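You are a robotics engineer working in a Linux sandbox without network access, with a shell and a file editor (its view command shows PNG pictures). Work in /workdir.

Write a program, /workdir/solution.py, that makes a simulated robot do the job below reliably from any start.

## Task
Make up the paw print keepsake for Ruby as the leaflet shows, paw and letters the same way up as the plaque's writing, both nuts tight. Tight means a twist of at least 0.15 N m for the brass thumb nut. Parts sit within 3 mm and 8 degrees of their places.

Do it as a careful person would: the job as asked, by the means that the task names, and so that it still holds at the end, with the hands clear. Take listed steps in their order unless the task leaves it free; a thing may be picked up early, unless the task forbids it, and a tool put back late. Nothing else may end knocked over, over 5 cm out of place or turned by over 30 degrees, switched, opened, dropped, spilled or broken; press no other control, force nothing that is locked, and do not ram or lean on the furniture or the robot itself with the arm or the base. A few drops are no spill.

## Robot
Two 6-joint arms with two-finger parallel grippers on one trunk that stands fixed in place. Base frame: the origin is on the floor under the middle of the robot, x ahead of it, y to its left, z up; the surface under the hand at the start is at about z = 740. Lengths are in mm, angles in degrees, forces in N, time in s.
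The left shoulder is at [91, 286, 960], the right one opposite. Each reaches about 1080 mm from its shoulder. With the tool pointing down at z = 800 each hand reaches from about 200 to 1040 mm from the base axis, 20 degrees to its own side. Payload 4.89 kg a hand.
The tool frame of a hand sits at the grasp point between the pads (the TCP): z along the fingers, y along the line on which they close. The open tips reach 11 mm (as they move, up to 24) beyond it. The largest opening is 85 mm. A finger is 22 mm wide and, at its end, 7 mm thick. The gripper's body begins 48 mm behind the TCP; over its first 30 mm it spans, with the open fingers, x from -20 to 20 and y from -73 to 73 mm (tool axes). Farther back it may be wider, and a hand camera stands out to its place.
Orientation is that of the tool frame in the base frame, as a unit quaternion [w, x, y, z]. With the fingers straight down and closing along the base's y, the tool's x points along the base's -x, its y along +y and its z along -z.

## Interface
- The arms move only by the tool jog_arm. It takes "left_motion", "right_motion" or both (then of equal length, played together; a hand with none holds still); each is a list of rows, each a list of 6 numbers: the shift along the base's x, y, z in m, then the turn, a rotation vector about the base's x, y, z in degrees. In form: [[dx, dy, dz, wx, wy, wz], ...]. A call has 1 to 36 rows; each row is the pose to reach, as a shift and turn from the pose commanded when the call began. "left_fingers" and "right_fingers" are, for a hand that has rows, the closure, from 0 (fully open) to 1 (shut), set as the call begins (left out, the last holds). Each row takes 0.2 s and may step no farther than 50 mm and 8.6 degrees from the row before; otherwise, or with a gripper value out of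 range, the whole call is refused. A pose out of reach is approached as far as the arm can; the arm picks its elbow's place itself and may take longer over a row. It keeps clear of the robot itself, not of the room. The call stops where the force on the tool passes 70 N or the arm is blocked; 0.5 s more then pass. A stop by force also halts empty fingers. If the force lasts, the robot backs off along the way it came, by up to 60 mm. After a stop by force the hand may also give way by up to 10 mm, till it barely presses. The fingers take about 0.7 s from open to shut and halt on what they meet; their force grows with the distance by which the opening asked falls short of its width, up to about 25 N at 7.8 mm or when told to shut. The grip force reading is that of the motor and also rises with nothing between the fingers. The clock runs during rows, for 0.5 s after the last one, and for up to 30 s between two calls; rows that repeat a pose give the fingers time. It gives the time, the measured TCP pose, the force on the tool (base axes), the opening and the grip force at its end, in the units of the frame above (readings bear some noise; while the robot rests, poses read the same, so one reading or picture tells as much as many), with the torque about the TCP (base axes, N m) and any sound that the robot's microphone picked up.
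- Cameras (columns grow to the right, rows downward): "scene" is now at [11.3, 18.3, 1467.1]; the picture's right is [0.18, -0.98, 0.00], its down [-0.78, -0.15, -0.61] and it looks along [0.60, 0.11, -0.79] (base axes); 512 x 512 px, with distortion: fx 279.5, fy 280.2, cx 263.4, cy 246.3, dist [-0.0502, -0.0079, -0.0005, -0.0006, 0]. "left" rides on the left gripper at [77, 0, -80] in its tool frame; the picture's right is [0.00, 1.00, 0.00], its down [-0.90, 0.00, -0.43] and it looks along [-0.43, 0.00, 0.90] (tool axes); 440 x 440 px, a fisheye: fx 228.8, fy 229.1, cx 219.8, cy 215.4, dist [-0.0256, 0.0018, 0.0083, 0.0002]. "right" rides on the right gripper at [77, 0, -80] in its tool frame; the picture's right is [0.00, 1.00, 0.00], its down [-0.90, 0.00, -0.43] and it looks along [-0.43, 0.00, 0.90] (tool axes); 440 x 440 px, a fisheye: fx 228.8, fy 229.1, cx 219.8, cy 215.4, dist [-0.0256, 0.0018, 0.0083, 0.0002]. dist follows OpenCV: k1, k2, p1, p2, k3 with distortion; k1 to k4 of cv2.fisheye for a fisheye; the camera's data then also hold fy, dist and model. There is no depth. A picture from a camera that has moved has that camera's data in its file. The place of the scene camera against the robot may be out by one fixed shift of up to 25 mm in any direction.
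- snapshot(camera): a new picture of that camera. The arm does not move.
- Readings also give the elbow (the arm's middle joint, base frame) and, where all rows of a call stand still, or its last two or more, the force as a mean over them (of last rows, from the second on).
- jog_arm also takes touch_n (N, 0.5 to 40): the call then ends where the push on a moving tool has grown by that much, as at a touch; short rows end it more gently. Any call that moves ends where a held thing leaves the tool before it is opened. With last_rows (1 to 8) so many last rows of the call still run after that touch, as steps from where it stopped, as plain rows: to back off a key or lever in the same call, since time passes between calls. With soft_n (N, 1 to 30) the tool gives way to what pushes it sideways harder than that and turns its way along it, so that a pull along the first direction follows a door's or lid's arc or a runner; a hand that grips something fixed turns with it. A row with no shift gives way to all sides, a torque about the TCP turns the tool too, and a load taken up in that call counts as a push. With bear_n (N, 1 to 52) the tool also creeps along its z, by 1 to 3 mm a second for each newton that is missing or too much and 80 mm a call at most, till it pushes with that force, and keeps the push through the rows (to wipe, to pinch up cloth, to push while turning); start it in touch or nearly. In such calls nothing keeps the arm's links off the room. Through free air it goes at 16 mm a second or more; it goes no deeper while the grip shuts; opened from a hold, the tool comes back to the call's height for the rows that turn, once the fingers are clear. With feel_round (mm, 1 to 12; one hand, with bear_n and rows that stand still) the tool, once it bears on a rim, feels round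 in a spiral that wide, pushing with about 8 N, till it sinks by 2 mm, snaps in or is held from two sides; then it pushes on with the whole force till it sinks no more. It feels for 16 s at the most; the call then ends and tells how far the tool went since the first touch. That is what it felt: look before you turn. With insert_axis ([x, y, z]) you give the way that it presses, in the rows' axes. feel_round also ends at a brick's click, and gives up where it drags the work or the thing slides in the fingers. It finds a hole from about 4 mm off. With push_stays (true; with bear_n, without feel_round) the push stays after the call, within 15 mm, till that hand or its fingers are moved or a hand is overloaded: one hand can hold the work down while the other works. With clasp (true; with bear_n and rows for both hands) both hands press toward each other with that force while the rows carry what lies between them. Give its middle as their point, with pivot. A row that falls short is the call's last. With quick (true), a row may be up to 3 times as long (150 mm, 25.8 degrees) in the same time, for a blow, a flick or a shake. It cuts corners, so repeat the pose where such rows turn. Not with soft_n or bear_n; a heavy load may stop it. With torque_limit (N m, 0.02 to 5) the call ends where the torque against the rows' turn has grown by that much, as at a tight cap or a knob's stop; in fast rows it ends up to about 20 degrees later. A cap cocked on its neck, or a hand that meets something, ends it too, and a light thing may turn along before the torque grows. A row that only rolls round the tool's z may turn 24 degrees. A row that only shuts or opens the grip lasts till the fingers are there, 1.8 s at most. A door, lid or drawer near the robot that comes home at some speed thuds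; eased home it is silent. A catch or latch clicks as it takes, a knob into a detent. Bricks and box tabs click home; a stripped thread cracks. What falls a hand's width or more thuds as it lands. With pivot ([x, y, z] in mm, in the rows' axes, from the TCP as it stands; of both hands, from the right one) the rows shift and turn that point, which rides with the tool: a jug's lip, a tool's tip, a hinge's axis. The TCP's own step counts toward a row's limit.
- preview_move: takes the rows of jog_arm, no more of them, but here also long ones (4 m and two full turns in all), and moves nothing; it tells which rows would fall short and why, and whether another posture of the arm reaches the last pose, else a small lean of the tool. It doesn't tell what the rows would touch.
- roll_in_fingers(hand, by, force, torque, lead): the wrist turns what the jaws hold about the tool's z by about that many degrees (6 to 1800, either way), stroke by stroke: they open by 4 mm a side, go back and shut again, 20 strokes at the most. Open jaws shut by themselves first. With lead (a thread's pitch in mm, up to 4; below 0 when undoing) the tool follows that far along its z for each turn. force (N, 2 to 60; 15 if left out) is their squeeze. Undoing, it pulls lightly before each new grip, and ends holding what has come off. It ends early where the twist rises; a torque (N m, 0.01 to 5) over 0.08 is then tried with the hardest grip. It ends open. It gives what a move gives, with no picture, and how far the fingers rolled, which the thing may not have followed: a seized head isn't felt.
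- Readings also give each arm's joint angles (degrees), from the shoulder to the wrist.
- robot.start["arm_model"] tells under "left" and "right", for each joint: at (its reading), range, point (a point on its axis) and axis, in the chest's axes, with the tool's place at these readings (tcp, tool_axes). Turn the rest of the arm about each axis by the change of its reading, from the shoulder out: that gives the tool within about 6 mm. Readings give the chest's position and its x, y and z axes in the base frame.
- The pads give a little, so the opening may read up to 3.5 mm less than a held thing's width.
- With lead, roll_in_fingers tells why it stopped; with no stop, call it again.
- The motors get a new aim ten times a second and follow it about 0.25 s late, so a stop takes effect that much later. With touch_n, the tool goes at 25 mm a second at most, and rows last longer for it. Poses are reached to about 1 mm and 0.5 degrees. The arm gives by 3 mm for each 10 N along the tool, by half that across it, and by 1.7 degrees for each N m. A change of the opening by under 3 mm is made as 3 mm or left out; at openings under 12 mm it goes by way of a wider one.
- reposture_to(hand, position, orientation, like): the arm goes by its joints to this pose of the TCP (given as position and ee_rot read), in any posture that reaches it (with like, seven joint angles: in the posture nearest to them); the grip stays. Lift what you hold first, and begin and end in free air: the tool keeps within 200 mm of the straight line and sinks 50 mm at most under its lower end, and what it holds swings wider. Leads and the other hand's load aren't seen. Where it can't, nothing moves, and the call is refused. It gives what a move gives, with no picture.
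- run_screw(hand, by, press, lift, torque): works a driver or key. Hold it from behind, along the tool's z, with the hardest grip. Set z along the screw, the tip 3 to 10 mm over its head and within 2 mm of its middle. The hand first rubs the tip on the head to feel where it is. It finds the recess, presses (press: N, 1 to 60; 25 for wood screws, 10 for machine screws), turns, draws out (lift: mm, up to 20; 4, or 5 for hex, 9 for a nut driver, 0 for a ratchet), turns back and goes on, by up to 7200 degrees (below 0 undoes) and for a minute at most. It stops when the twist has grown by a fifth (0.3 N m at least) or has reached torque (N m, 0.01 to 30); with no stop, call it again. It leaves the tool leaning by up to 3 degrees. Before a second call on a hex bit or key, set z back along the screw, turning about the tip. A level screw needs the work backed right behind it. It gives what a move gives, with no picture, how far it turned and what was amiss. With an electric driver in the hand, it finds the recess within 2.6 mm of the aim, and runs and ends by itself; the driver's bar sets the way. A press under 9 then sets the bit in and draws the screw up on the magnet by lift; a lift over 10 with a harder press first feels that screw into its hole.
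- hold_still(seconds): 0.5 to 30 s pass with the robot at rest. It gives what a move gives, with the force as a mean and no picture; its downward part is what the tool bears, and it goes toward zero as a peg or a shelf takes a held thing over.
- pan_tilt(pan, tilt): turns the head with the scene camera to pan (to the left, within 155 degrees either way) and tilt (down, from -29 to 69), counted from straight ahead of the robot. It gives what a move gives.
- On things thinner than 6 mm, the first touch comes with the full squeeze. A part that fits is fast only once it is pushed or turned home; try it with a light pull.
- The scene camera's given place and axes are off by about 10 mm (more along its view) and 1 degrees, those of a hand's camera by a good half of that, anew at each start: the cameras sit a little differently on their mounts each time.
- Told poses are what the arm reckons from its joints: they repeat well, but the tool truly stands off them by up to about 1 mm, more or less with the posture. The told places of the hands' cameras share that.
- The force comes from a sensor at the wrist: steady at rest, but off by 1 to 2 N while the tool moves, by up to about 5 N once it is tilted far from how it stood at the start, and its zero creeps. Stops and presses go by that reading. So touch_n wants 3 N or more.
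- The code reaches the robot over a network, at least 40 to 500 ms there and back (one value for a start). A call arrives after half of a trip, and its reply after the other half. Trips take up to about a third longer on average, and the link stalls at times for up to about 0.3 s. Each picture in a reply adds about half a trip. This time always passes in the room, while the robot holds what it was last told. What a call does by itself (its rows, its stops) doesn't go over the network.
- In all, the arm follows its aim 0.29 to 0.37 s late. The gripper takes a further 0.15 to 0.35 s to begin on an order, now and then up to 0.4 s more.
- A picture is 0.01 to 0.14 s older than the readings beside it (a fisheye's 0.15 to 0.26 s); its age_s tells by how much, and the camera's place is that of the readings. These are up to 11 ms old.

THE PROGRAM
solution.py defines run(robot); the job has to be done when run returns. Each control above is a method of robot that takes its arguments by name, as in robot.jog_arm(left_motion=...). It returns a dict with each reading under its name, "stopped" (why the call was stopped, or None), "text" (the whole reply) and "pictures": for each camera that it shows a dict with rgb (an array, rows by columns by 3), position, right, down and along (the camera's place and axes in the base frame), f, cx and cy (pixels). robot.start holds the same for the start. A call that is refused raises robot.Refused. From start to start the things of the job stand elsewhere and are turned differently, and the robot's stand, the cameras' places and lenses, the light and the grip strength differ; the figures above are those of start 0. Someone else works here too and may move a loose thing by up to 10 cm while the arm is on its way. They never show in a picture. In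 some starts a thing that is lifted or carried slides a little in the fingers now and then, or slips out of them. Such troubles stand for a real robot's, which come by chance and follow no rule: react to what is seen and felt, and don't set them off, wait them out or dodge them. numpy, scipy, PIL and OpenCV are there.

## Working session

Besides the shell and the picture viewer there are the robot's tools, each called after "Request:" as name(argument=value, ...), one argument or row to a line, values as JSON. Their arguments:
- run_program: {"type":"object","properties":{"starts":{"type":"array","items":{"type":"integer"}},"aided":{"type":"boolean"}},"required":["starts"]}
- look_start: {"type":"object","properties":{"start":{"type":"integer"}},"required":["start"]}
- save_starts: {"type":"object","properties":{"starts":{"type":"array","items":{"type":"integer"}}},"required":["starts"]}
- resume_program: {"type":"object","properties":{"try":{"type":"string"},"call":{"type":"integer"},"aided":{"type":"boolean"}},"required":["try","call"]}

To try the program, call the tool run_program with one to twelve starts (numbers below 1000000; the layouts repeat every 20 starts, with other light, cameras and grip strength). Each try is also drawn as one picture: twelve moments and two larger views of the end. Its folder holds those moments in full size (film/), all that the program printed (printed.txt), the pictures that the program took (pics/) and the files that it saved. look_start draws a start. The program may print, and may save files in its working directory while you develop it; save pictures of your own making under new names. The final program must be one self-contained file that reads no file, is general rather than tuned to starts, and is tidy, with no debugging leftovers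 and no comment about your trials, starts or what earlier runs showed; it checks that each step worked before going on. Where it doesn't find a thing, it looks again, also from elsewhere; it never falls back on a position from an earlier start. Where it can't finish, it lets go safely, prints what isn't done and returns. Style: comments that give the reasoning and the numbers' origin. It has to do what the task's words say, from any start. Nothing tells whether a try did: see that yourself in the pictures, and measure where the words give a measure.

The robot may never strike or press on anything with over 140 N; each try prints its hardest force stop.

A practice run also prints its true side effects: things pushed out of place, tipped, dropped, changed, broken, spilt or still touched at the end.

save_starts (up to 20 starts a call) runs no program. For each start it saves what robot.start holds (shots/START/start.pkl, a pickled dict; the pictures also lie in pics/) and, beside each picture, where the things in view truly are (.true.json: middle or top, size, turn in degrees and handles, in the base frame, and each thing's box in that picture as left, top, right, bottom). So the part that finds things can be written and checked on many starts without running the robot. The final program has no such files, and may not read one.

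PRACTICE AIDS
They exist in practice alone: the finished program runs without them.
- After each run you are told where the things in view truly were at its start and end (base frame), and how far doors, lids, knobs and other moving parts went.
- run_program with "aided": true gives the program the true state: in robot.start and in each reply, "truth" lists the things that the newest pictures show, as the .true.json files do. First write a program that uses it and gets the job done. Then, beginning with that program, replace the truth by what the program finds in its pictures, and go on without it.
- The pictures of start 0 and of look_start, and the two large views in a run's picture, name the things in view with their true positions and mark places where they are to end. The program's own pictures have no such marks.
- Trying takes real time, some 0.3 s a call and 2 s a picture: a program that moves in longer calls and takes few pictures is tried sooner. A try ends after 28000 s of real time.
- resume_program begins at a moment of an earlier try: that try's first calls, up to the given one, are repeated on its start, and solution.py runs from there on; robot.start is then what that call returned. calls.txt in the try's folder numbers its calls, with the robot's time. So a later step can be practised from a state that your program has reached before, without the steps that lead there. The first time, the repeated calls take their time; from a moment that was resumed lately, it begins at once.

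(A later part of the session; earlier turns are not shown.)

```bash
cd /workdir; wc -l src/*.py dev/hooks.py; cat src/10_geometry.py src/20_view.py
```

```text
   74 src/10_geometry.py
  248 src/20_view.py
  120 src/30_plaque.py
  261 src/40_parts.py
  175 src/50_hand.py
  410 src/60_job.py
   43 dev/hooks.py
 1331 total
from contextlib import suppress

import cv2
import numpy as np
from scipy import ndimage
from scipy.optimize import least_squares
from scipy.spatial.transform import Rotation


# ---------------------------------------------------------------------------
# Poses. A pose is [x, y, z, yaw, lean, roll] in mm and degrees. A thing's own
# frame has its origin in the middle of its top face, x along its writing and z
# up. A hand's own frame has its origin at the TCP, x the way its camera looks
# and z up along the wrist; lean swings the fingertips toward that x.
# ---------------------------------------------------------------------------

FLIP = np.diag([-1.0, 1.0, -1.0])  # between the tool's axes and a hand's own


def pose(x, y, z, yaw=0.0, lean=0.0, roll=0.0):
    return np.array([x, y, z, yaw, lean, roll], float)


def axes(p):
    return Rotation.from_euler("ZYX", [p[3], -p[4], p[5]], degrees=True).as_matrix()


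def pose_from(position, matrix):
    yaw, pitch, roll = Rotation.from_matrix(matrix).as_euler("ZYX", degrees=True)
    return pose(*position, yaw, -pitch, roll)


def to_base(p, points):
    return p[:3] + np.asarray(points, float) @ axes(p).T


def to_own(p, points):
    return (np.asarray(points, float) - p[:3]) @ axes(p)


def compose(a, b):
    return pose_from(to_base(a, b[:3]), axes(a) @ axes(b))


def inverse(p):
    return pose_from(to_own(p, np.zeros(3)), axes(p).T)


def raised(p, dz):
    return p + pose(0, 0, dz)


def wrap(angle, period=360.0):
    return (angle + period / 2) % period - period / 2


def apart(a, b):
    """Level distance between two places."""
    return float(np.hypot(a[0] - b[0], a[1] - b[1]))


def unit(v):
    return v / np.maximum(np.linalg.norm(v, axis=-1, keepdims=True), 1e-9)


def tip_reach(gap):
    """How far the fingertips stand beyond the TCP. They swing on 57 mm links:
    11 mm when open and 24 mm when shut, as the robot's data say."""
    return np.sqrt(57.0 ** 2 - (gap / 2 - 6) ** 2) - 32.4


class Trouble(Exception):
    """A step did not work out; the text says which."""


# ---------------------------------------------------------------------------
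# Pictures
# ---------------------------------------------------------------------------

# A hand camera's nominal place and axes (right, down, along) in the hand's frame.
CAMERA_AT = np.array([-77.0, 0.0, 80.0])
CAMERA_AXES = FLIP @ Rotation.from_euler("ZX", [90, -25.5], degrees=True).as_matrix()


class View:
    """A picture with its lens. For a hand's camera, `mount` is how it truly sits
    against its told place (mm and degrees, in its own axes), `gap` is the hand's
    opening and `lift` is what the arm's told heights lack."""

    def __init__(self, picture, mount=None, gap=None, lift=0.0):
        self.lens, self.gap = picture, gap
        self.rgb = picture["rgb"].astype(np.float32)
        u, _, vt = np.linalg.svd(np.column_stack([picture[k] for k in ("right", "down", "along")]))
        self.told_axes, self.told_eye = u @ vt, np.add(picture["position"], [0, 0, lift])
        hand_axes = self.told_axes @ CAMERA_AXES.T
        self.hand = pose_from(self.told_eye - hand_axes @ CAMERA_AT, hand_axes)
        self.set_mount(np.zeros(6) if mount is None else mount)

    def set_mount(self, mount):
        self.eye = self.told_eye + self.told_axes @ mount[:3]
        self.axes = self.told_axes @ Rotation.from_rotvec(mount[3:], degrees=True).as_matrix()

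    def project(self, points):
        """Pixels of points in the base frame, by OpenCV's two lens models."""
        x, y, z = np.moveaxis((np.asarray(points, float) - self.eye) @ self.axes, -1, 0)
        k = self.lens["dist"]
        if self.lens["model"] == "fisheye":
            r = np.hypot(x, y) + 1e-9
            t = np.minimum(np.arctan2(r, z), 1.5)
            gain = t * np.polyval([k[3], k[2], k[1], k[0], 1], t * t) / r
            u, v = gain * x, gain * y
        else:
            x, y = (np.clip(c / np.maximum(z, 1e-6), -1.3, 1.3) for c in (x, y))
            r2 = x * x + y * y
            gain = np.polyval([k[4], k[1], k[0], 1], r2)
            u = x * gain + 2 * k[2] * x * y + k[3] * (r2 + 2 * x * x)
            v = y * gain + 2 * k[3] * x * y + k[2] * (r2 + 2 * y * y)
        return np.stack([self.lens["f"] * u + self.lens["cx"], self.lens["fy"] * v + self.lens["cy"]], -1)

    def sample(self, pixels):
        pixels = pixels.astype(np.float32)
        return np.maximum(cv2.remap(self.rgb, pixels[..., 0], pixels[..., 1], cv2.INTER_CUBIC), 1)

    def sees(self, points):
        """Which points lie in the picture and clear of the camera's own gripper."""
        pixels = self.project(points)
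        size = np.array(self.rgb.shape[1::-1])
        seen = np.all((pixels > 4) & (pixels < size - 5), axis=-1)
        if self.gap is None:
            return seen
        seen &= np.linalg.norm(pixels - size / 2, axis=-1) < 250  # the fisheye's lit circle
        eye, ends = to_own(self.hand, self.eye), to_own(self.hand, points)
        # Follow each ray through the slab that the 22 mm wide fingers take up.
        for x in (-12.0, 0.0, 12.0):
            share = (x - eye[0]) / np.maximum(ends[..., 0] - eye[0], 1e-6)
            y = np.abs(eye[1] + share * (ends[..., 1] - eye[1])) - self.gap / 2
            z = eye[2] + share * (ends[..., 2] - eye[2]) + tip_reach(self.gap)
            pad = (z > -1.5) & (y > -1) & (y < 10 + 0.35 * z)
            links = (z > 33) & (y > -10) & (y < 65) | (z > 58) & (y < 65)
            seen &= ~((share < 1) & (pad | links))
        return seen


class Plan:
    """A picture redrawn as seen from straight above, true at the height of `at`."""

    def __init__(self, view, at, half, cell):
        self.at, self.cell = at, cell
        self.x, self.y = np.meshgrid(*(np.arange(-round(h / cell), round(h / cell) + 1) * cell for h in half))
        points = to_base(at, np.stack([self.x, self.y, 0 * self.x], -1))
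        self.rgb, self.seen = view.sample(view.project(points)), view.sees(points)

    def place(self, column, row):
        return to_base(self.at, [self.x[0, 0] + column * self.cell, self.y[0, 0] + row * self.cell, 0])

    def patches(self, mask, least, most):
        """The patches of `mask` with an area (mm^2) in that range, each as a mask."""
        mask = cv2.morphologyEx((mask & self.seen).astype(np.uint8), cv2.MORPH_OPEN, np.ones((3, 3)))
        _, labels, stats, _ = cv2.connectedComponentsWithStats(mask)
        return [labels == i for i, s in enumerate(stats) if i and least < s[4] * self.cell ** 2 < most]

    def middle(self, patch):
        return self.place(*np.argwhere(patch).mean(0)[::-1])

    def total(self, image, mask):
        """At each place, the sum of the seen part of `image` under `mask` laid there."""
        return cv2.filter2D(np.float32(image * self.seen), -1, np.float32(mask), borderType=cv2.BORDER_CONSTANT)

    def mean(self, image, mask):
        """The same as a mean; not a number where under a third of the mask is seen."""
        count = self.total(1, mask)
        return self.total(image, mask) / np.where(count > mask.sum() / 3, count, np.nan)

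    def best(self, radius, score):
        """The pose, good but for half a turn, at which a long thing scores best, and that
        score. `score` gets masks' coordinates along and across the thing, in mm."""
        reach = round(radius / self.cell)
        y, x = np.mgrid[-reach:reach + 1, -reach:reach + 1] * self.cell
        best = (None, 0.0)
        for yaw in range(0, 180, 3):
            c, s = np.cos(np.radians(yaw)), np.sin(np.radians(yaw))
            scores = np.nan_to_num(score(c * x + s * y, c * y - s * x))
            row, column = np.unravel_index(scores.argmax(), scores.shape)
            if scores[row, column] > best[1]:
                best = (pose(*self.place(column, row), self.at[3] + yaw), scores[row, column])
        return best

    def against_table(self):
        """Brightness as a share of the table's, and tint() less the table's. The
        table is the largest bright thing about."""
        grey, colour = light(self.rgb), tint(self.rgb)
        bright = self.seen & (grey >= np.percentile(grey[self.seen], 70))
        return grey / np.median(grey[bright]), colour - np.median(colour[bright], 0)


def light(rgb):
    return rgb.mean(-1)


def tint(rgb):
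    """Logs of red over green and of green over blue: about (0, 0) on a tray,
    (0.08, 0.17) on the table and (0.28, 0.43) on oak, give or take 0.05 of cast."""
    return np.log((rgb[..., :2] + 4) / (rgb[..., 1:] + 4))


# ---------------------------------------------------------------------------
# Fitting a thing's known edges to a picture
# ---------------------------------------------------------------------------

class Edges:
    """Points along edges in a thing's frame, with level normals, and a `signal`
    of the colours that falls by `least` a pixel or more along the normal. Colours
    are averaged over `smear` pixels to either side along the edge, against grain."""

    def __init__(self, points, normals, signal, least, smear=1):
        self.points, self.normals, self.signal, self.least, self.smear = points, normals, signal, least, smear

    def only(self, keep):
        return Edges(self.points[keep], self.normals[keep], self.signal, self.least, self.smear)

    def moved(self, by):
        return Edges(to_base(by, self.points), self.normals @ axes(by).T, self.signal, self.least, self.smear)


def ring(radius, z=0.0, x=0.0, count=48):
    angle = np.arange(count) * 2 * np.pi / count
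    normals = np.column_stack([np.cos(angle), np.sin(angle), 0 * angle])
    return radius * normals + [x, 0, z], normals


def polygon(corners, step, trim=0.0, z=0.0):
    """Points and outward normals along a polygon given counter-clockwise."""
    corners = np.asarray(corners, float)
    points, normals = [], []
    for a, b in zip(corners, np.roll(corners, -1, 0)):
        length, along = np.linalg.norm(b - a), unit(b - a)
        count = max(1, round((length - 2 * trim) / step))
        for s in trim + (np.arange(count) + 0.5) / count * (length - 2 * trim):
            points.append([*(a + s * along), z])
            normals.append([along[1], -along[0], 0])
    return np.array(points), np.array(normals)


def rectangle(half_x, half_y, step, trim, z=0.0, x=0.0):
    corners = [(x - half_x, -half_y), (x + half_x, -half_y), (x + half_x, half_y), (x - half_x, half_y)]
    return polygon(corners, step, trim, z)


def facing(eye, points, normals):
    """Tangent of the angle at which an upright wall under each point shows to the
    eye; below 0 the wall is turned away and the point lies on the skyline."""
    rays = eye - points
    return (rays * normals).sum(-1) / np.maximum(rays[..., 2], 1)


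def trace(view, at, edges, reach):
    """Look up to `reach` pixels across each edge point for the steepest fall of
    its signal. Gives the points found, their pixels and the normals there."""
    points = to_base(at, edges.points)
    pixels = view.project(points)
    along = unit(view.project(to_base(at, edges.points + 0.1 * np.cross([0, 0, 1], edges.normals))) - pixels)
    across = np.column_stack([-along[:, 1], along[:, 0]])
    across *= np.sign(((view.project(to_base(at, edges.points + 0.1 * edges.normals)) - pixels) * across).sum(1))[:, None]
    steps = np.arange(-reach - 2, reach + 2.01, 0.25)
    line = pixels[:, None] + steps[:, None] * across[:, None]
    colours = np.mean([view.sample(line + 0.8 * i * along[:, None]) for i in range(-edges.smear, edges.smear + 1)], 0)
    fall = -4 * ndimage.gaussian_filter1d(edges.signal(colours), 2, axis=1, order=1)[:, 7:-7]
    best = fall[:, 1:-1].argmax(1) + 1
    before, peak, after = (fall[np.arange(len(best)), best + i] for i in (-1, 0, 1))
    offset = steps[7:-7][best] + 0.125 * np.clip((before - after) / np.minimum(before - 2 * peak + after, -1e-9), -1, 1)
    found = (peak > edges.least) & (peak >= np.maximum(before, after))
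    return edges.points[found], (pixels + offset[:, None] * across)[found], across[found]


def trace_all(view, at, shape, reach):
    """Trace the visible part of `shape`, a function of the eye's place in the
    thing's frame. Also tells how many points were looked for."""
    groups = [e.only(view.sees(to_base(at, e.points))) for e in shape(to_own(at, view.eye))]
    traced = [trace(view, at, e, reach) for e in groups if len(e.points)]
    empty = (np.zeros((0, 3)), np.zeros((0, 2)), np.zeros((0, 2)))
    return [np.concatenate(c) for c in zip(empty, *traced)], sum(len(e.points) for e in groups)


def misses(view, at, traced):
    points, pixels, normals = traced
    return ((view.project(to_base(at, points)) - pixels) * normals).sum(1)


def fit(views, shape, at, free=(0, 1, 3), reaches=(4, 2, 1.5)):
    """Move the pose `at` in its `free` figures till the shape lies on the pictures'
    edges. Gives the pose and, of the worst picture, the share of edge points that
    lie within 0.8 pixels."""
    at, free = at.copy(), list(free)
    for reach in reaches:
        traces = [trace_all(view, at, shape, reach) for view in views]
        if min(len(traced[0]) for traced, _ in traces) < 6:
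            return at, 0.0
        start = at[free]

        def errors(values):
            at[free] = values
            stay = 0.1 * (values - start)  # holds a figure that no edge in view fixes
            return np.concatenate([misses(view, at, traced) for view, (traced, _) in zip(views, traces)] + [stay])

        if free:
            at[free] = least_squares(errors, start, loss="cauchy", f_scale=max(0.4, reach / 4)).x
    return at, worst_share(views, at, traces)


def fit_long(view, shape, at, free, reaches):
    """fit() for a long thing. Its sides fit wherever it has slid along them, so the share
    is no better than that of its cross edges, as far off as they show well."""
    def crosswise(eye):
        return [e.only((np.abs(e.normals[:, 0]) > 0.7) & (np.abs(e.points[:, 0] - eye[0]) < 200)) for e in shape(eye)]

    at, share = fit([view], shape, at, free, reaches)
    return at, min(share, fit([view], crosswise, at, (), (1.5,))[1])


def worst_share(views, at, traces):
    return min(np.sum(np.abs(misses(view, at, traced)) < 0.8) / max(sought, 1)
               for view, (traced, sought) in zip(views, traces))
```

```bash
cd /workdir; cat src/30_plaque.py src/40_parts.py
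```

```text
# ---------------------------------------------------------------------------
# The plaque. Sizes are in mm, measured in calibrated hand-camera pictures.
# ---------------------------------------------------------------------------

TABLE_Z = 740.0
PLAQUE_HALF, PLAQUE_Z = (135.0, 48.0), TABLE_Z + 20
POCKET_DEPTH, ROUND_RADIUS, SQUARE_HALF = 7.0, 28.6, 12.55  # 0.6 mm of play a side
POCKET_X = {"paw": -66.0, "R": -12.0, "U": 19.0, "B": 50.0, "Y": 81.0}
STUD_X, STUD_HEIGHT = (-114.5, 114.5), 33.0


def shade(rgb):
    """Brightness against that at the start of each line."""
    return light(rgb) / light(rgb[:, :4]).mean(1, keepdims=True)


def oakness(rgb):
    """Linear in the colours, so that blur does not shift the edge: 0 on the table."""
    return (rgb[..., 0] - 1.3 * rgb[..., 2]) / light(rgb).mean(1, keepdims=True)


def plaque_outline(eye):
    """The plaque's skyline. Its edge is rounded by 1.5 mm, which draws a slanted skyline inward."""
    points, normals = rectangle(*PLAQUE_HALF, 4, 7)
    slope = facing(eye, points, normals)
    inset = 1.5 * (1 - np.hypot(1, slope) - slope)
    return [Edges(points - inset[:, None] * normals, normals, oakness, 0.03).only(slope < 0)]


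def pocket_rim(eye, key):
    points, normals = (ring(ROUND_RADIUS, x=POCKET_X[key]) if key == "paw"
                       else rectangle(SQUARE_HALF, SQUARE_HALF, 2.7, 3, x=POCKET_X[key]))
    slope = facing(eye, points, -normals)
    # A wall seen edge-on is a hairline whose two sides run together.
    return Edges(points, -normals, shade, 0.04).only((slope > 0.25) | (slope < -0.05))


def plaque_shape(seated, held=()):
    """The plaque's skyline, its empty pockets and the prints of what is in the others,
    less what the parts hide. Parts come as pairs with their poses in the plaque's frame."""
    filled = [(part, at) for part, at in seated if part.key in POCKET_X]

    def shape(eye):
        groups = plaque_outline(eye)
        groups += [pocket_rim(eye, key) for key in POCKET_X if all(part.key != key for part, _ in filled)]
        for part, at in filled:
            groups += [edges.moved(at) for edges in part.shape(to_own(at, eye))]
        for part, at in [*seated, *held]:
            groups = [edges.only(~part.hides(to_own(at, eye), to_own(at, edges.points))) for edges in groups]
        return groups
    return shape


def calibrate(views, at, shape):
    """How a hand camera truly sits, from views of the plaque at several turns of
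    the wrist. Gives the mount, the plaque's pose and the worst view's share of
    edge points within 0.8 pixels."""
    # The told place is good to about 5 mm and 0.5 degrees; the table to about 1 mm.
    spread = np.array([10, 10, 20, 1, 1, 1])
    values = np.r_[np.zeros(6), at[:4]]

    def errors(values, traces):
        for view in views:
            view.set_mount(values[:6])
        return [misses(view, pose(*values[6:]), traced) for view, (traced, _) in zip(views, traces)]

    def total(values, traces):
        return np.concatenate(errors(values, traces) + [values[:6] / spread, [values[8] - at[2]]])

    for reach in (16, 10, 5, 3, 1.5, 1.5):
        errors(values, [])
        traces = [trace_all(view, pose(*values[6:]), plaque_outline if reach > 3 else shape, reach) for view in views]
        values = least_squares(total, values, args=(traces,), loss="soft_l1", f_scale=0.4).x
    errors(values, [])
    return values[:6], pose(*values[6:]), worst_share(views, pose(*values[6:]), traces)


def spot_plaque(view, around, half):
    """The plaque's rough pose, or None. Oak is warmer than the table, by about 0.45,
    and brighter than the floor."""
    plan = Plan(view, pose(*around[:2], PLAQUE_Z), half, 4)
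    grey, colour = plan.against_table()
    oak = (colour.sum(-1) > 0.2) & (colour[..., 1] > 0.08) & (grey > 0.3)

    def score(along, across):
        # Parts and pane may hide the middle, so only the ledges beside them must be oak.
        inside = (np.abs(along) < PLAQUE_HALF[0]) & (np.abs(across) < PLAQUE_HALF[1])
        return (plan.total(oak, inside) - plan.total(~oak, inside & (np.abs(across) > 34))) / inside.sum()

    at, share = plan.best(145, score)
    return at if share > 0.15 else None


def way_up(view, at):
    """`at` or its half turn, whichever has the writing on the ledge below the
    letters (x from -20 to 89, y from -42 to -33); None if that doesn't show."""
    poses, ink = [at, at + pose(0, 0, 0, 180)], []
    for candidate in poses:
        plan = Plan(view, compose(candidate, pose(34.5, -37.5, 0)), (54, 3), 0.5)
        if plan.seen.mean() < 0.3:
            return None
        # The letters' strokes run across the ledge, the wood's grain along it.
        profile = np.log(light(plan.rgb)).mean(0)
        ink.append(np.mean(np.abs(profile - ndimage.gaussian_filter1d(profile, 8))[plan.seen.all(0)]))
    return poses[int(np.argmax(ink))] if max(ink) > 2 * min(ink) else None


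def spot_trays(view):
    """The trays in a head-camera picture, the left one first, each as points all
    over it; and points all over the bare table."""
    plan = Plan(view, pose(750, 0, TABLE_Z), (450, 750), 4)  # all that the hands can reach
    grey, colour = plan.against_table()
    table = plan.seen & (np.abs(colour).max(-1) < 0.07) & (grey > 0.55)
    # A tray is about half as bright as the table and has none of its warmth.
    tray = (grey > 0.25) & (grey < 0.8) & (colour.sum(-1) < -0.12) & (colour[..., 0] > -0.35)
    points = to_base(plan.at, np.dstack([plan.x, plan.y, 0 * plan.x]))
    trays = [points[patch] for patch in plan.patches(ndimage.binary_fill_holes(tray), 40000, 100000)]
    return sorted(trays, key=lambda t: -t[:, 1].mean()), points[table]


# ---------------------------------------------------------------------------
# The parts. Sizes and prints are in mm, measured like the plaque's.
# ---------------------------------------------------------------------------

TRAY_FLOOR = 4.0  # above the table
RAILS = 14.0  # the same for the two rails on which the pane lies in its tray
PANE_TOP = 24.0  # above the plaque: a spacer and the pane


def drawn(outlines, half, cell):
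    """A print as a picture: 1 on the ink. Outlines within others are holes."""
    size = 2 * round(half / cell) + 1
    canvas = np.zeros((size * 5, size * 5), np.uint8)
    cv2.fillPoly(canvas, [np.round(np.array(o) * 5 / cell + size * 2.5 - 0.5).astype(np.int32) for o in outlines], 255)
    return cv2.GaussianBlur(cv2.resize(canvas, (size, size), interpolation=cv2.INTER_AREA) / np.float32(255), (0, 0), 1)


def match_prints(view, places, pattern, cell, slack):
    """Shift (by up to `slack` mm) and turn a print's picture till it fits best round
    each of the places. Gives the poses where it correlates by 0.7 or more."""
    half = len(pattern) // 2 * cell + slack
    size, found = 2 * round(half / cell) + 1, []
    for place in places:
        grey, best = light(Plan(view, pose(*place), (1.42 * half,) * 2, cell).rgb), (0.7, [])
        for yaw in range(0, 360, 6):
            turn = cv2.getRotationMatrix2D((len(grey) // 2,) * 2, yaw, 1)
            turn[:, 2] -= len(grey) // 2 - size // 2
            scores = cv2.matchTemplate(cv2.warpAffine(grey, turn, (size, size)), pattern, cv2.TM_CCOEFF_NORMED)
            _, score, _, spot = cv2.minMaxLoc(scores)
            if score > best[0]:
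                best = (score, [compose(pose(*place, yaw), pose(*(np.array(spot) - len(scores) // 2) * cell, 0))])
        found += best[1]
    return found


def skyline(eye, points, normals, height, *how):
    """An upright body's edge against what lies behind it: its top where the wall
    is turned away from the eye, its foot where the wall shows."""
    shows = facing(eye, points, normals) > 0
    return Edges(points - np.outer(shows, [0, 0, height]), normals, *how)


class Part:
    """What all parts share. A kind of part gives its `shape` for fit() and its
    `guesses` in a plan; the figures below are those of a part that goes in a pocket."""

    norm = 2  # of its footprint: 2 for a disc, infinity for a square
    symmetry = 360.0  # the turn after which it looks the same; 0 if it is round
    entry, rest = 0.0, -POCKET_DEPTH  # its foot above the plaque: meeting its seat, and seated
    perches = (rest, 0.0)  # the same where it may come to lie on the plaque
    grip_x, grip_z = 0.0, 9.0  # the fingertips: behind its middle, and above its foot
    guides = (-12.0, 12.0)  # the places along its x that have to meet the seat
    cell, sure = 1.0, 0.6  # a plan's mm a pixel; the share of edges that a true fit passes
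    blur = 0.6  # mm by which two sightings of it in the fingers may differ without a slide
    sink = 2.5  # a hand that stops more than this above the seat has not got it in
    droop = 0.0  # how much lower than its grip it may hang after a slide

    def fit(self, views, at, more=(), reaches=(4, 2, 1.5)):
        """Fit its place, its turn if it shows one, and `more` figures of its pose."""
        return fit(views, self.shape, at, ((0, 1, 3) if self.symmetry else (0, 1)) + more, reaches)

    def locate(self, views, at):
        """Its exact pose from a view from straight above and one from the side, which
        together give its height too."""
        at = self.fit(views[:1], at, (), (10, 5, 2))[0]
        return self.fit(views, at, (2,), (8, 4, 2, 1.5))

    def follow(self, view, at):
        """Its pose in the fingers or in its seat, near `at`; None if it does not show
        there. Shadows and neighbours spoil more of its edges than in the open."""
        at, share = self.fit([view], at)
        dbg('follow', self.key, share)  # dev
        return at if share > 0.6 * self.sure else None

    def hides(self, eye, points):
        """Which points its body hides from the eye, all in its own frame. 2 mm are added for blur."""
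        hidden = np.zeros(len(points), bool)
        for z in np.linspace(-self.height, 0, 6):
            crossing = points + (eye - points) * ((z - points[:, 2]) / (eye[2] - points[:, 2]))[:, None]
            hidden |= np.linalg.norm(crossing[:, :2], self.norm, axis=1) < self.width / 2 + 2
        return hidden & (points[:, 2] < -3)

    def sightings(self, view, around, half, floor):
        """Poses of such parts lying at the height `floor`, the surest first."""
        plan = Plan(view, pose(*around[:2], floor + self.height), (half, half), self.cell)
        fits = [self.fit([view], at, (), (6, 3, 1.5)) for at in self.guesses(view, plan)]
        return [at for at, share in sorted(fits, key=lambda f: -f[1]) if share > self.sure]


class Block(Part):
    """A letter block. Its print gives both its place and which way is up."""

    width, height, norm = 24.0, 19.5, np.inf
    # Limits of tint() on its paint, with room for a camera's colour cast.
    PAINT = {"R": ((0.65, -0.3), (2.5, 0.5)), "U": ((0.05, 0.75), (0.42, 3.0)),
             "B": ((-1.6, 0.25), (-0.3, 1.3)), "Y": ((-1.3, -1.2), (-0.15, -0.25))}
    # Outer edges run counter-clockwise, holes clockwise.
    LETTERS = {
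        "R": [[(-7.8, -8.7), (-4.1, -8.7), (-4.1, -2.2), (0, -2.2), (4, -8.7), (8.1, -8.7), (3.8, -1.7),
               (6.5, 0.5), (7.3, 3), (7, 5.7), (5, 8), (2, 8.8), (-7.8, 8.8)],
              [(-4.1, 0.9), (-4.1, 5.7), (1.8, 5.7), (3.5, 4.4), (3.5, 2.3), (1.8, 1)]],
        "U": [[(-7.6, 8.6), (-7.6, -3), (-6.4, -6.2), (-3.6, -8), (-0.3, -8.4), (3.1, -7.9), (5.8, -6), (7, -3),
               (7, 8.6), (3.7, 8.6), (3.6, -2.8), (2.3, -5), (-0.3, -5.8), (-2.9, -5.1), (-4.2, -2.8), (-4.3, 8.6)]],
        "B": [[(-7.8, -8.7), (2.2, -8.7), (5.4, -7.8), (7.5, -5.3), (7.5, -2.4), (6.3, -0.6), (4.4, 0.4),
               (6.2, 2.1), (6.6, 4.9), (5.2, 7.6), (1.6, 8.8), (-7.8, 8.8)],
              [(-4.1, 1.7), (-4.1, 5.9), (1.1, 5.9), (2.7, 4.7), (2.7, 3), (1.1, 1.8)],
              [(-4.1, -5.8), (-4.1, -1.1), (1.9, -1.2), (3.7, -2.6), (3.6, -4.5), (1.9, -5.7)]],
        "Y": [[(-2.2, -8.7), (1.6, -8.7), (1.6, -1.6), (7.8, 8.7), (3.8, 8.7), (-0.3, 1.7), (-4.4, 8.7),
               (-8.4, 8.7), (-2.2, -1.6)]]}

    def __init__(self, letter):
        self.key, self.name = letter, f"letter {letter}"
        ink = -1 if letter == "U" else 1  # the U is dark, the others are white
        self.pattern = ink * drawn(self.LETTERS[letter], 10.5, 0.5)
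        points, normals = (np.concatenate(c) for c in zip(*(polygon(o, 1.2, 0.6) for o in self.LETTERS[letter])))
        self.print = Edges(points, normals, lambda rgb: ink * light(rgb) / light(rgb).mean(1, keepdims=True), 0.08)

    def shape(self, eye):
        return [self.print]

    def guesses(self, view, plan):
        low, high = self.PAINT[self.key]
        colour = tint(cv2.GaussianBlur(plan.rgb, (0, 0), 0.8))
        patches = plan.patches(np.all((colour > low) & (colour < high), -1), 60, 2000)
        return match_prints(view, [plan.middle(p) for p in patches], self.pattern, 0.5, 16)


class Paw(Part):
    """The paw cast: a cream disc with five brown pads, the toes toward its +y."""

    key, name = "paw", "paw cast"
    width, height, guides = 56.0, 17.0, (0.0,)
    # Middle and half sizes of each pad; they are ovals with squarish shoulders.
    PADS = [(0, -7.8, 10.1, 8.4), (-14.25, 3.35, 3.9, 5), (14.25, 3.35, 3.9, 5), (-5.35, 12.1, 4, 5.3), (5.35, 12.1, 4, 5.3)]

    def __init__(self):
        oval = ring(1, count=20)[0][:, :2]
        oval /= (np.abs(oval) ** 2.4).sum(1, keepdims=True) ** (1 / 2.4)
        pads = [oval * (a, b) + (x, y) for x, y, a, b in self.PADS]
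        self.pattern = -drawn(pads, 20, 0.8)
        self.pads = [np.concatenate(c) for c in zip(*(polygon(o[::-1], 3) for o in pads))]

    def shape(self, eye):
        rim, outward = ring(27.95, z=-1.5, count=90)  # the lower edge of its chamfer
        points, normals = self.pads
        # The pads are sunk, so only the near side of each has a clean edge.
        return [Edges(rim, outward, shade, 0.04),
                Edges(points, normals, shade, 0.08).only(facing(eye, points, normals) < 0.05)]

    def guesses(self, view, plan):
        colour = tint(cv2.GaussianBlur(plan.rgb, (0, 0), 0.8))
        brown = (colour[..., 0] > 0.3) & (colour[..., 1] > 0.1) & (colour[..., 1] < 0.65)
        return match_prints(view, [plan.middle(p) for p in plan.patches(brown, 80, 450)], self.pattern, 0.8, 13)


class Spacer(Part):
    """A metal sleeve. Its top mirrors the room, from white to dark grey, but is
    always even and brighter than the bore."""

    key, name = "spacer", "spacer"
    width, height, symmetry, guides = 16.0, 16.0, 0.0, (0.0,)
    entry, rest, perches, grip_z = STUD_HEIGHT, 0.0, (0.0,), 4.0

    def shape(self, eye):
        bore, outward = ring(3.3, count=24)
        return [Edges(bore, -outward, shade, 0.06),
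                Edges(*ring(8.05, count=40), lambda rgb: -np.abs(shade(rgb) - 1), 0.03)]

    def guesses(self, view, plan):
        grey = np.log(light(plan.rgb) + 8)
        reach = round(8 / plan.cell)
        radius = np.hypot(*np.mgrid[-reach:reach + 1, -reach:reach + 1]) * plan.cell

        def mean(image, mask):
            return cv2.filter2D(image, -1, (mask / mask.sum()).astype(np.float32))

        face = (radius > 4.4) & (radius < 6.9)
        level = mean(grey, face)
        uneven = np.sqrt(np.maximum(mean(grey ** 2, face) - level ** 2, 0))
        score = (level - mean(grey, radius < 2.3)) / (uneven + 0.05)
        score *= plan.seen & (np.abs(mean(tint(plan.rgb).sum(-1), face)) < 0.4)
        peaks = (score > 2.5) & (score == ndimage.maximum_filter(score, reach))
        return [pose(*plan.place(column, row)) for row, column in np.argwhere(peaks)]


def brassiness(rgb):
    """Lack of blue. Brass has next to none, even in its dark reflections."""
    return np.minimum((0.8 * rgb[..., 1] - rgb[..., 2]) / light(rgb).mean(1, keepdims=True), 0.3)


class Nut(Part):
    """A brass cap nut: a 3 mm boss, then twelve flats, 26 mm across and 9 high, then
    a low dome. Its `height` and its frame's origin are those of the flats' upper rim."""

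    key, name = "nut", "thumb nut"
    width, height, symmetry, guides = 26.0, 12.0, 0.0, (0.0,)
    entry, rest, grip_z = STUD_HEIGHT, STUD_HEIGHT - 3.3, 3.0  # its thread begins 3.3 mm in
    perches = (PANE_TOP,)
    sure, blur, sink = 0.4, 2.0, 1.6

    def shape(self, eye):
        return [skyline(eye, *ring(13.3, count=60), 9, brassiness, 0.06)]

    def guesses(self, view, plan):
        colour = tint(cv2.GaussianBlur(plan.rgb, (0, 0), 0.8))
        brass = ndimage.binary_fill_holes((colour[..., 1] > 0.7) & (colour[..., 0] > 0.1) & (colour[..., 0] < 0.6))
        return [self.fit([view], pose(*plan.middle(p)), (), (12,))[0] for p in plan.patches(brass, 250, 1200)]


def greenness(rgb):
    """Green over red, and 0.4 of green over blue: with that, table and tray come out alike."""
    return rgb @ [-1, 1.4, -0.4] / light(rgb).mean(1, keepdims=True)


class Pane(Part):
    """The acrylic pane. It lays a pale blue-green over what is behind it, but for a
    7 mm hole for each stud."""

    key, name = "pane", "pane"
    width, height, symmetry, guides = 58.0, 8.0, 180.0, STUD_X
    entry, rest, perches = STUD_HEIGHT, Spacer.height, (Spacer.height,)
    grip_x, grip_z = 30.0, -1.0  # the camera then looks straight down on one hole
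    cell, sure = 3.0, 0.4
    droop = 25.0  # its far end, if it turns by 9 degrees between the pads

    def shape(self, eye):
        return [skyline(eye, *rectangle(128, 29, 3, 8), self.height, greenness, 0.012, 7)]

    def locate(self, views, at):
        """Its ends are easily mistaken for the tray's rim, so the nearer hole tells how it lies lengthwise."""
        hole = min((compose(at, pose(x, 0, -self.height / 2)) for x in STUD_X), key=lambda p: apart(p, views[1].eye))
        plan = Plan(views[1], hole, (40, 12), 0.5)
        haze = ndimage.uniform_filter(plan.rgb @ [-1.0, 1.0, 1.0], 8)
        around = np.min([np.roll(haze, step, axis) for step in (-15, 15) for axis in (0, 1)], 0)
        score = np.where(plan.seen & (np.abs(plan.x) < 32) & (np.abs(plan.y) < 4), around - haze, -np.inf)
        row, column = np.unravel_index(score.argmax(), score.shape)
        return self.fit(views, at + pose(*(plan.place(column, row) - hole[:3])), (2,))

    def follow(self, view, at):
        """Over the bright plaque its outline is clear and long enough to give height and tilt as well.
        A wide search finds it after a slide, a narrow one is safe from the writing beneath it."""
        fits = [fit_long(view, self.shape, at, (0, 1, 2, 3, 4), reaches) for reaches in ((3, 1.5), (10, 5, 3, 1.5))]
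        at, share = max(fits, key=lambda f: f[1])
        dbg('follow', self.key, share)  # dev
        return at if share > 0.6 else None

    def hides(self, eye, points):
        return np.zeros(len(points), bool)

    def guesses(self, view, plan):
        green = ndimage.median_filter(tint(plan.rgb) @ [-1, 0.4], 13)  # 39 mm: the nuts beside it drop out

        def score(along, across):
            inside, *sides = [(np.abs(along) < 127) & (np.abs(across - y) < half) for y, half in ((0, 27), (-38, 5), (38, 5))]
            beside = np.maximum(*(plan.mean(green, side) for side in sides))
            return (plan.total(green, inside) - beside * plan.total(1, inside)) / inside.sum()

        at, step = plan.best(135, score)
        dbg('step', step)  # dev
        return [self.fit([view], at, (), (14,))[0]] if step > 0.025 else []  # half of what a dull camera shows
```

```bash
cd /workdir; cat src/50_hand.py
```

```text
# ---------------------------------------------------------------------------
# A hand
# ---------------------------------------------------------------------------

CLEAR_Z = 830.0  # a TCP this high passes over the studs (793) and the nuts on them


class Hand:
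    """One arm with its gripper and camera. Its poses are in the frame of the
    camera's told places, so that what it sees and where it goes share one error."""

    def __init__(self, robot, side):
        self.robot, self.side, self.reply = robot, side, robot.start
        self.out = 1 if side == "left" else -1  # the sign of y on its own side
        self.yaw = -90.0 * self.out  # its working yaw keeps the camera off the other hand
        self.mount, self.lift = np.zeros(6), 0.0
        self.bias = np.zeros(3)  # the position reading less the place that the camera tells
        self.aim = self.look().hand  # the commanded pose, from which a call's rows count
        self.part = self.held = None  # what it carries, and that part's pose in the hand's frame
        self.dither = np.random.default_rng(0)

    def reading(self, name):
        return self.reply[f"{self.side}_{name}"]

    @property
    def gap(self):
        return self.reading("finger_gap")

    @property
    def pose(self):
        w, x, y, z = self.reading("ee_rot")
        at = pose_from(self.reading("position") - self.bias, Rotation.from_quat([x, y, z, w]).as_matrix() @ FLIP)
        joints = self.reading("joint angles")
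        wound = self.out * (joints[6] - joints[0])  # the rough yaw, with its whole turns; the arms are mirror images
        at[3] = wound + wrap(at[3] - wound)
        return at

    @property
    def holds(self):
        return self.part is not None and -3.5 < self.gap - self.part.width < 1.5  # the pads give by up to 3.5 mm

    def look(self):
        view = View(self.robot.snapshot(camera=self.side)["pictures"][self.side], self.mount, self.gap, self.lift)
        self.bias = self.reading("position") - view.hand[:3]
        return view

    def add_lift(self, dz):
        """From now on, count this hand's heights as that much higher."""
        self.lift += dz
        self.bias[2] -= dz
        self.aim = raised(self.aim, dz)

    def motion(self, poses):
        turns = [Rotation.from_matrix(axes(p) @ axes(self.aim).T).as_rotvec(degrees=True) for p in poses]
        return {f"{self.side}_motion": [[float(v) for v in (*(p[:3] - self.aim[:3]) / 1000, *turn)]
                                        for p, turn in zip(poses, turns)]}

    def reaches(self, target):
        poses = [self.aim + share * (target - self.aim) for share in (0.25, 0.5, 0.75, 1)]
        return "every row is in reach" in self.robot.preview_move(**self.motion(poses))["text"]

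    def within_reach(self, target):
        """The pose, drawn in to where an upright tool reaches: 890 mm from the arm's first axis."""
        root = np.array([60.0, 420.0 * self.out])
        return pose(*(root + (target[:2] - root) * min(1, 890 / apart(target, root))), *target[2:])

    def play(self, poses, **options):
        """Run through poses, 0.2 s each. Gives why the call stopped, or None."""
        self.reply = self.robot.jog_arm(**self.motion(poses), **options)
        self.aim, stopped = poses[-1].copy(), self.reply["stopped"]
        if not stopped and self.off_aim(8, 4):
            dbg('short', self.side, len(poses), 'aim', self.aim, 'pose', self.pose, self.reading('joint angles'), self.reply['text'][:300].replace(chr(10), '|'))  # dev
            stopped = "kept short of its aim"
        if stopped:
            self.aim = self.pose
        return stopped

    def off_aim(self, mm, degrees):
        return np.any(np.abs(self.pose - self.aim) > [mm] * 3 + [degrees] * 3)

    def go(self, target, step=40.0, **options):
        """Move straight to a pose, by `step` mm or 7 degrees a row at the most, easing
        in and out. Yaw runs through 0, never round the back, where the wrist ends.
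        Gives why it stopped short, or None."""
        start, way = self.aim, target - self.aim
        count = int(np.ceil(max(np.linalg.norm(way[:3]) / step, np.linalg.norm(way[3:]) / 7, 0.01)))
        pace = np.ones(1) if count == 1 else np.r_[0.4, np.ones(count - 1), 0.6, 0.25]
        # The arm lags by 0.4 s and a picture by 0.3 s more: two rows at rest see to both.
        poses = [start + share * way for share in np.cumsum(pace) / pace.sum()] + [target] * 2
        for i in range(0, len(poses), 24):  # 24 rows stay under half a turn
            stopped = self.play(poses[i:i + 24], **options)
            if stopped:
                return stopped
        return None

    def move(self, target, step=40.0):
        """Go through free air. An error over the joints' own is left from a stop under load: make it good."""
        self.check(self.go(target, step))
        if self.off_aim(1.6, 0.7):
            dbg('resync', self.pose - self.aim)  # dev
            self.aim = self.pose
            self.check(self.go(target, step))

    def check(self, stopped):
        if stopped:
            raise Trouble(f"the {self.side} hand was {stopped}")

    def rise(self, z):
        """Go straight up to a height. Gives why it stopped short, or None."""
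        return self.go(pose(*self.aim[:2], z, *self.aim[3:]), 15) if self.aim[2] < z - 1 else None

    def travel(self, target, clear=CLEAR_Z, step=40.0):
        """Go up to the height `clear`, across, and down to the target."""
        if apart(self.aim, target) > 10 or np.abs(self.aim - target)[3:].max() > 5:
            self.check(self.rise(clear))
            self.move(raised(target, max(clear - target[2], 0)), step)
        if np.abs(self.aim - target).max() > 0.01:
            self.move(target, 20)

    def lower(self, z):
        """Feel straight down toward a height, and tell how far above it the hand ends. The
        force reading jumps by a few N on the way, so a touch counts once the hand gains no more."""
        target = pose(*self.aim[:2], z, *self.aim[3:])
        for _ in range(8):
            before = self.pose[2]
            if not self.go(target, 2.5, touch_n=5) or before - self.pose[2] < 0.7 or self.pose[2] < z + 1.5:
                break
        return self.pose[2] - z

    def feel(self):
        """Press lightly and feel round for the seat that the held part is resting beside."""
        self.play([self.aim] * 3, bear_n=6, feel_round=3, insert_axis=[0, 0, -1])
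        self.aim = self.pose

    def settle(self, target, points):
        """Come to a pose so that `points` in the hand's frame stand as exactly as can be.
        The joints move in steps of about 1 mm at the tool, so the hand takes new runs at it,
        each with a slightly other lean, till one ends near enough."""
        self.move(target, 10)
        for run in range(12):
            if np.linalg.norm((to_base(self.pose, points) - to_base(target, points))[:, :2], axis=1).max() < 0.25 + 0.03 * run:
                break
            self.aim = self.aim + 0.3 * (self.pose - self.aim)  # the true command drifts from ours
            trial = target + pose(0, 0, 0, *self.dither.uniform(-0.2, 0.2, 3))
            self.play([raised(trial, 2), trial, trial])

    def set_gap(self, gap):
        """Open or shut the fingers; 0 grips what lies between them."""
        self.play([self.aim] * 3, **{f"{self.side}_fingers": float(np.clip(1 - gap / 85, 0, 1))})

    def screw(self, start, by, torque):
        """From the pose `start`, turn a nut clockwise along its thread (M6: 1 mm a turn).
        Tells whether the twist rose to `torque`. The fingers end open."""
        self.move(start)
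        self.reply = self.robot.roll_in_fingers(hand=self.side, by=by, force=15, torque=torque, lead=1.0)
        self.aim = self.pose
        dbg('screw', by, torque, self.pose - start, self.reply['fingers rolled'], self.gap, self.reply['stopped'])  # dev
        return "rose to the torque" in (self.reply["stopped"] or "")

    def twist(self, start, width):
        """From the pose `start`, grip a nut hard and turn the hand a quarter turn clockwise.
        Gives the twist (N m) at every 5 degrees. The fingers end open."""
        self.move(start)
        zero, twists = self.reading("torque")[2], []
        self.set_gap(0)
        if abs(self.gap - width) > 3:
            raise Trouble("the fingers missed the thumb nut")
        for turn in range(5, 95, 5):
            self.check(self.play([start - pose(0, 0, 0, turn)] * 2))
            twists.append(self.reading("torque")[2] - zero)
        self.set_gap(width + 16)
        dbg('twist', np.round(np.array(twists) * 100).astype(int).tolist(), zero)  # dev
        return np.array(twists)
```

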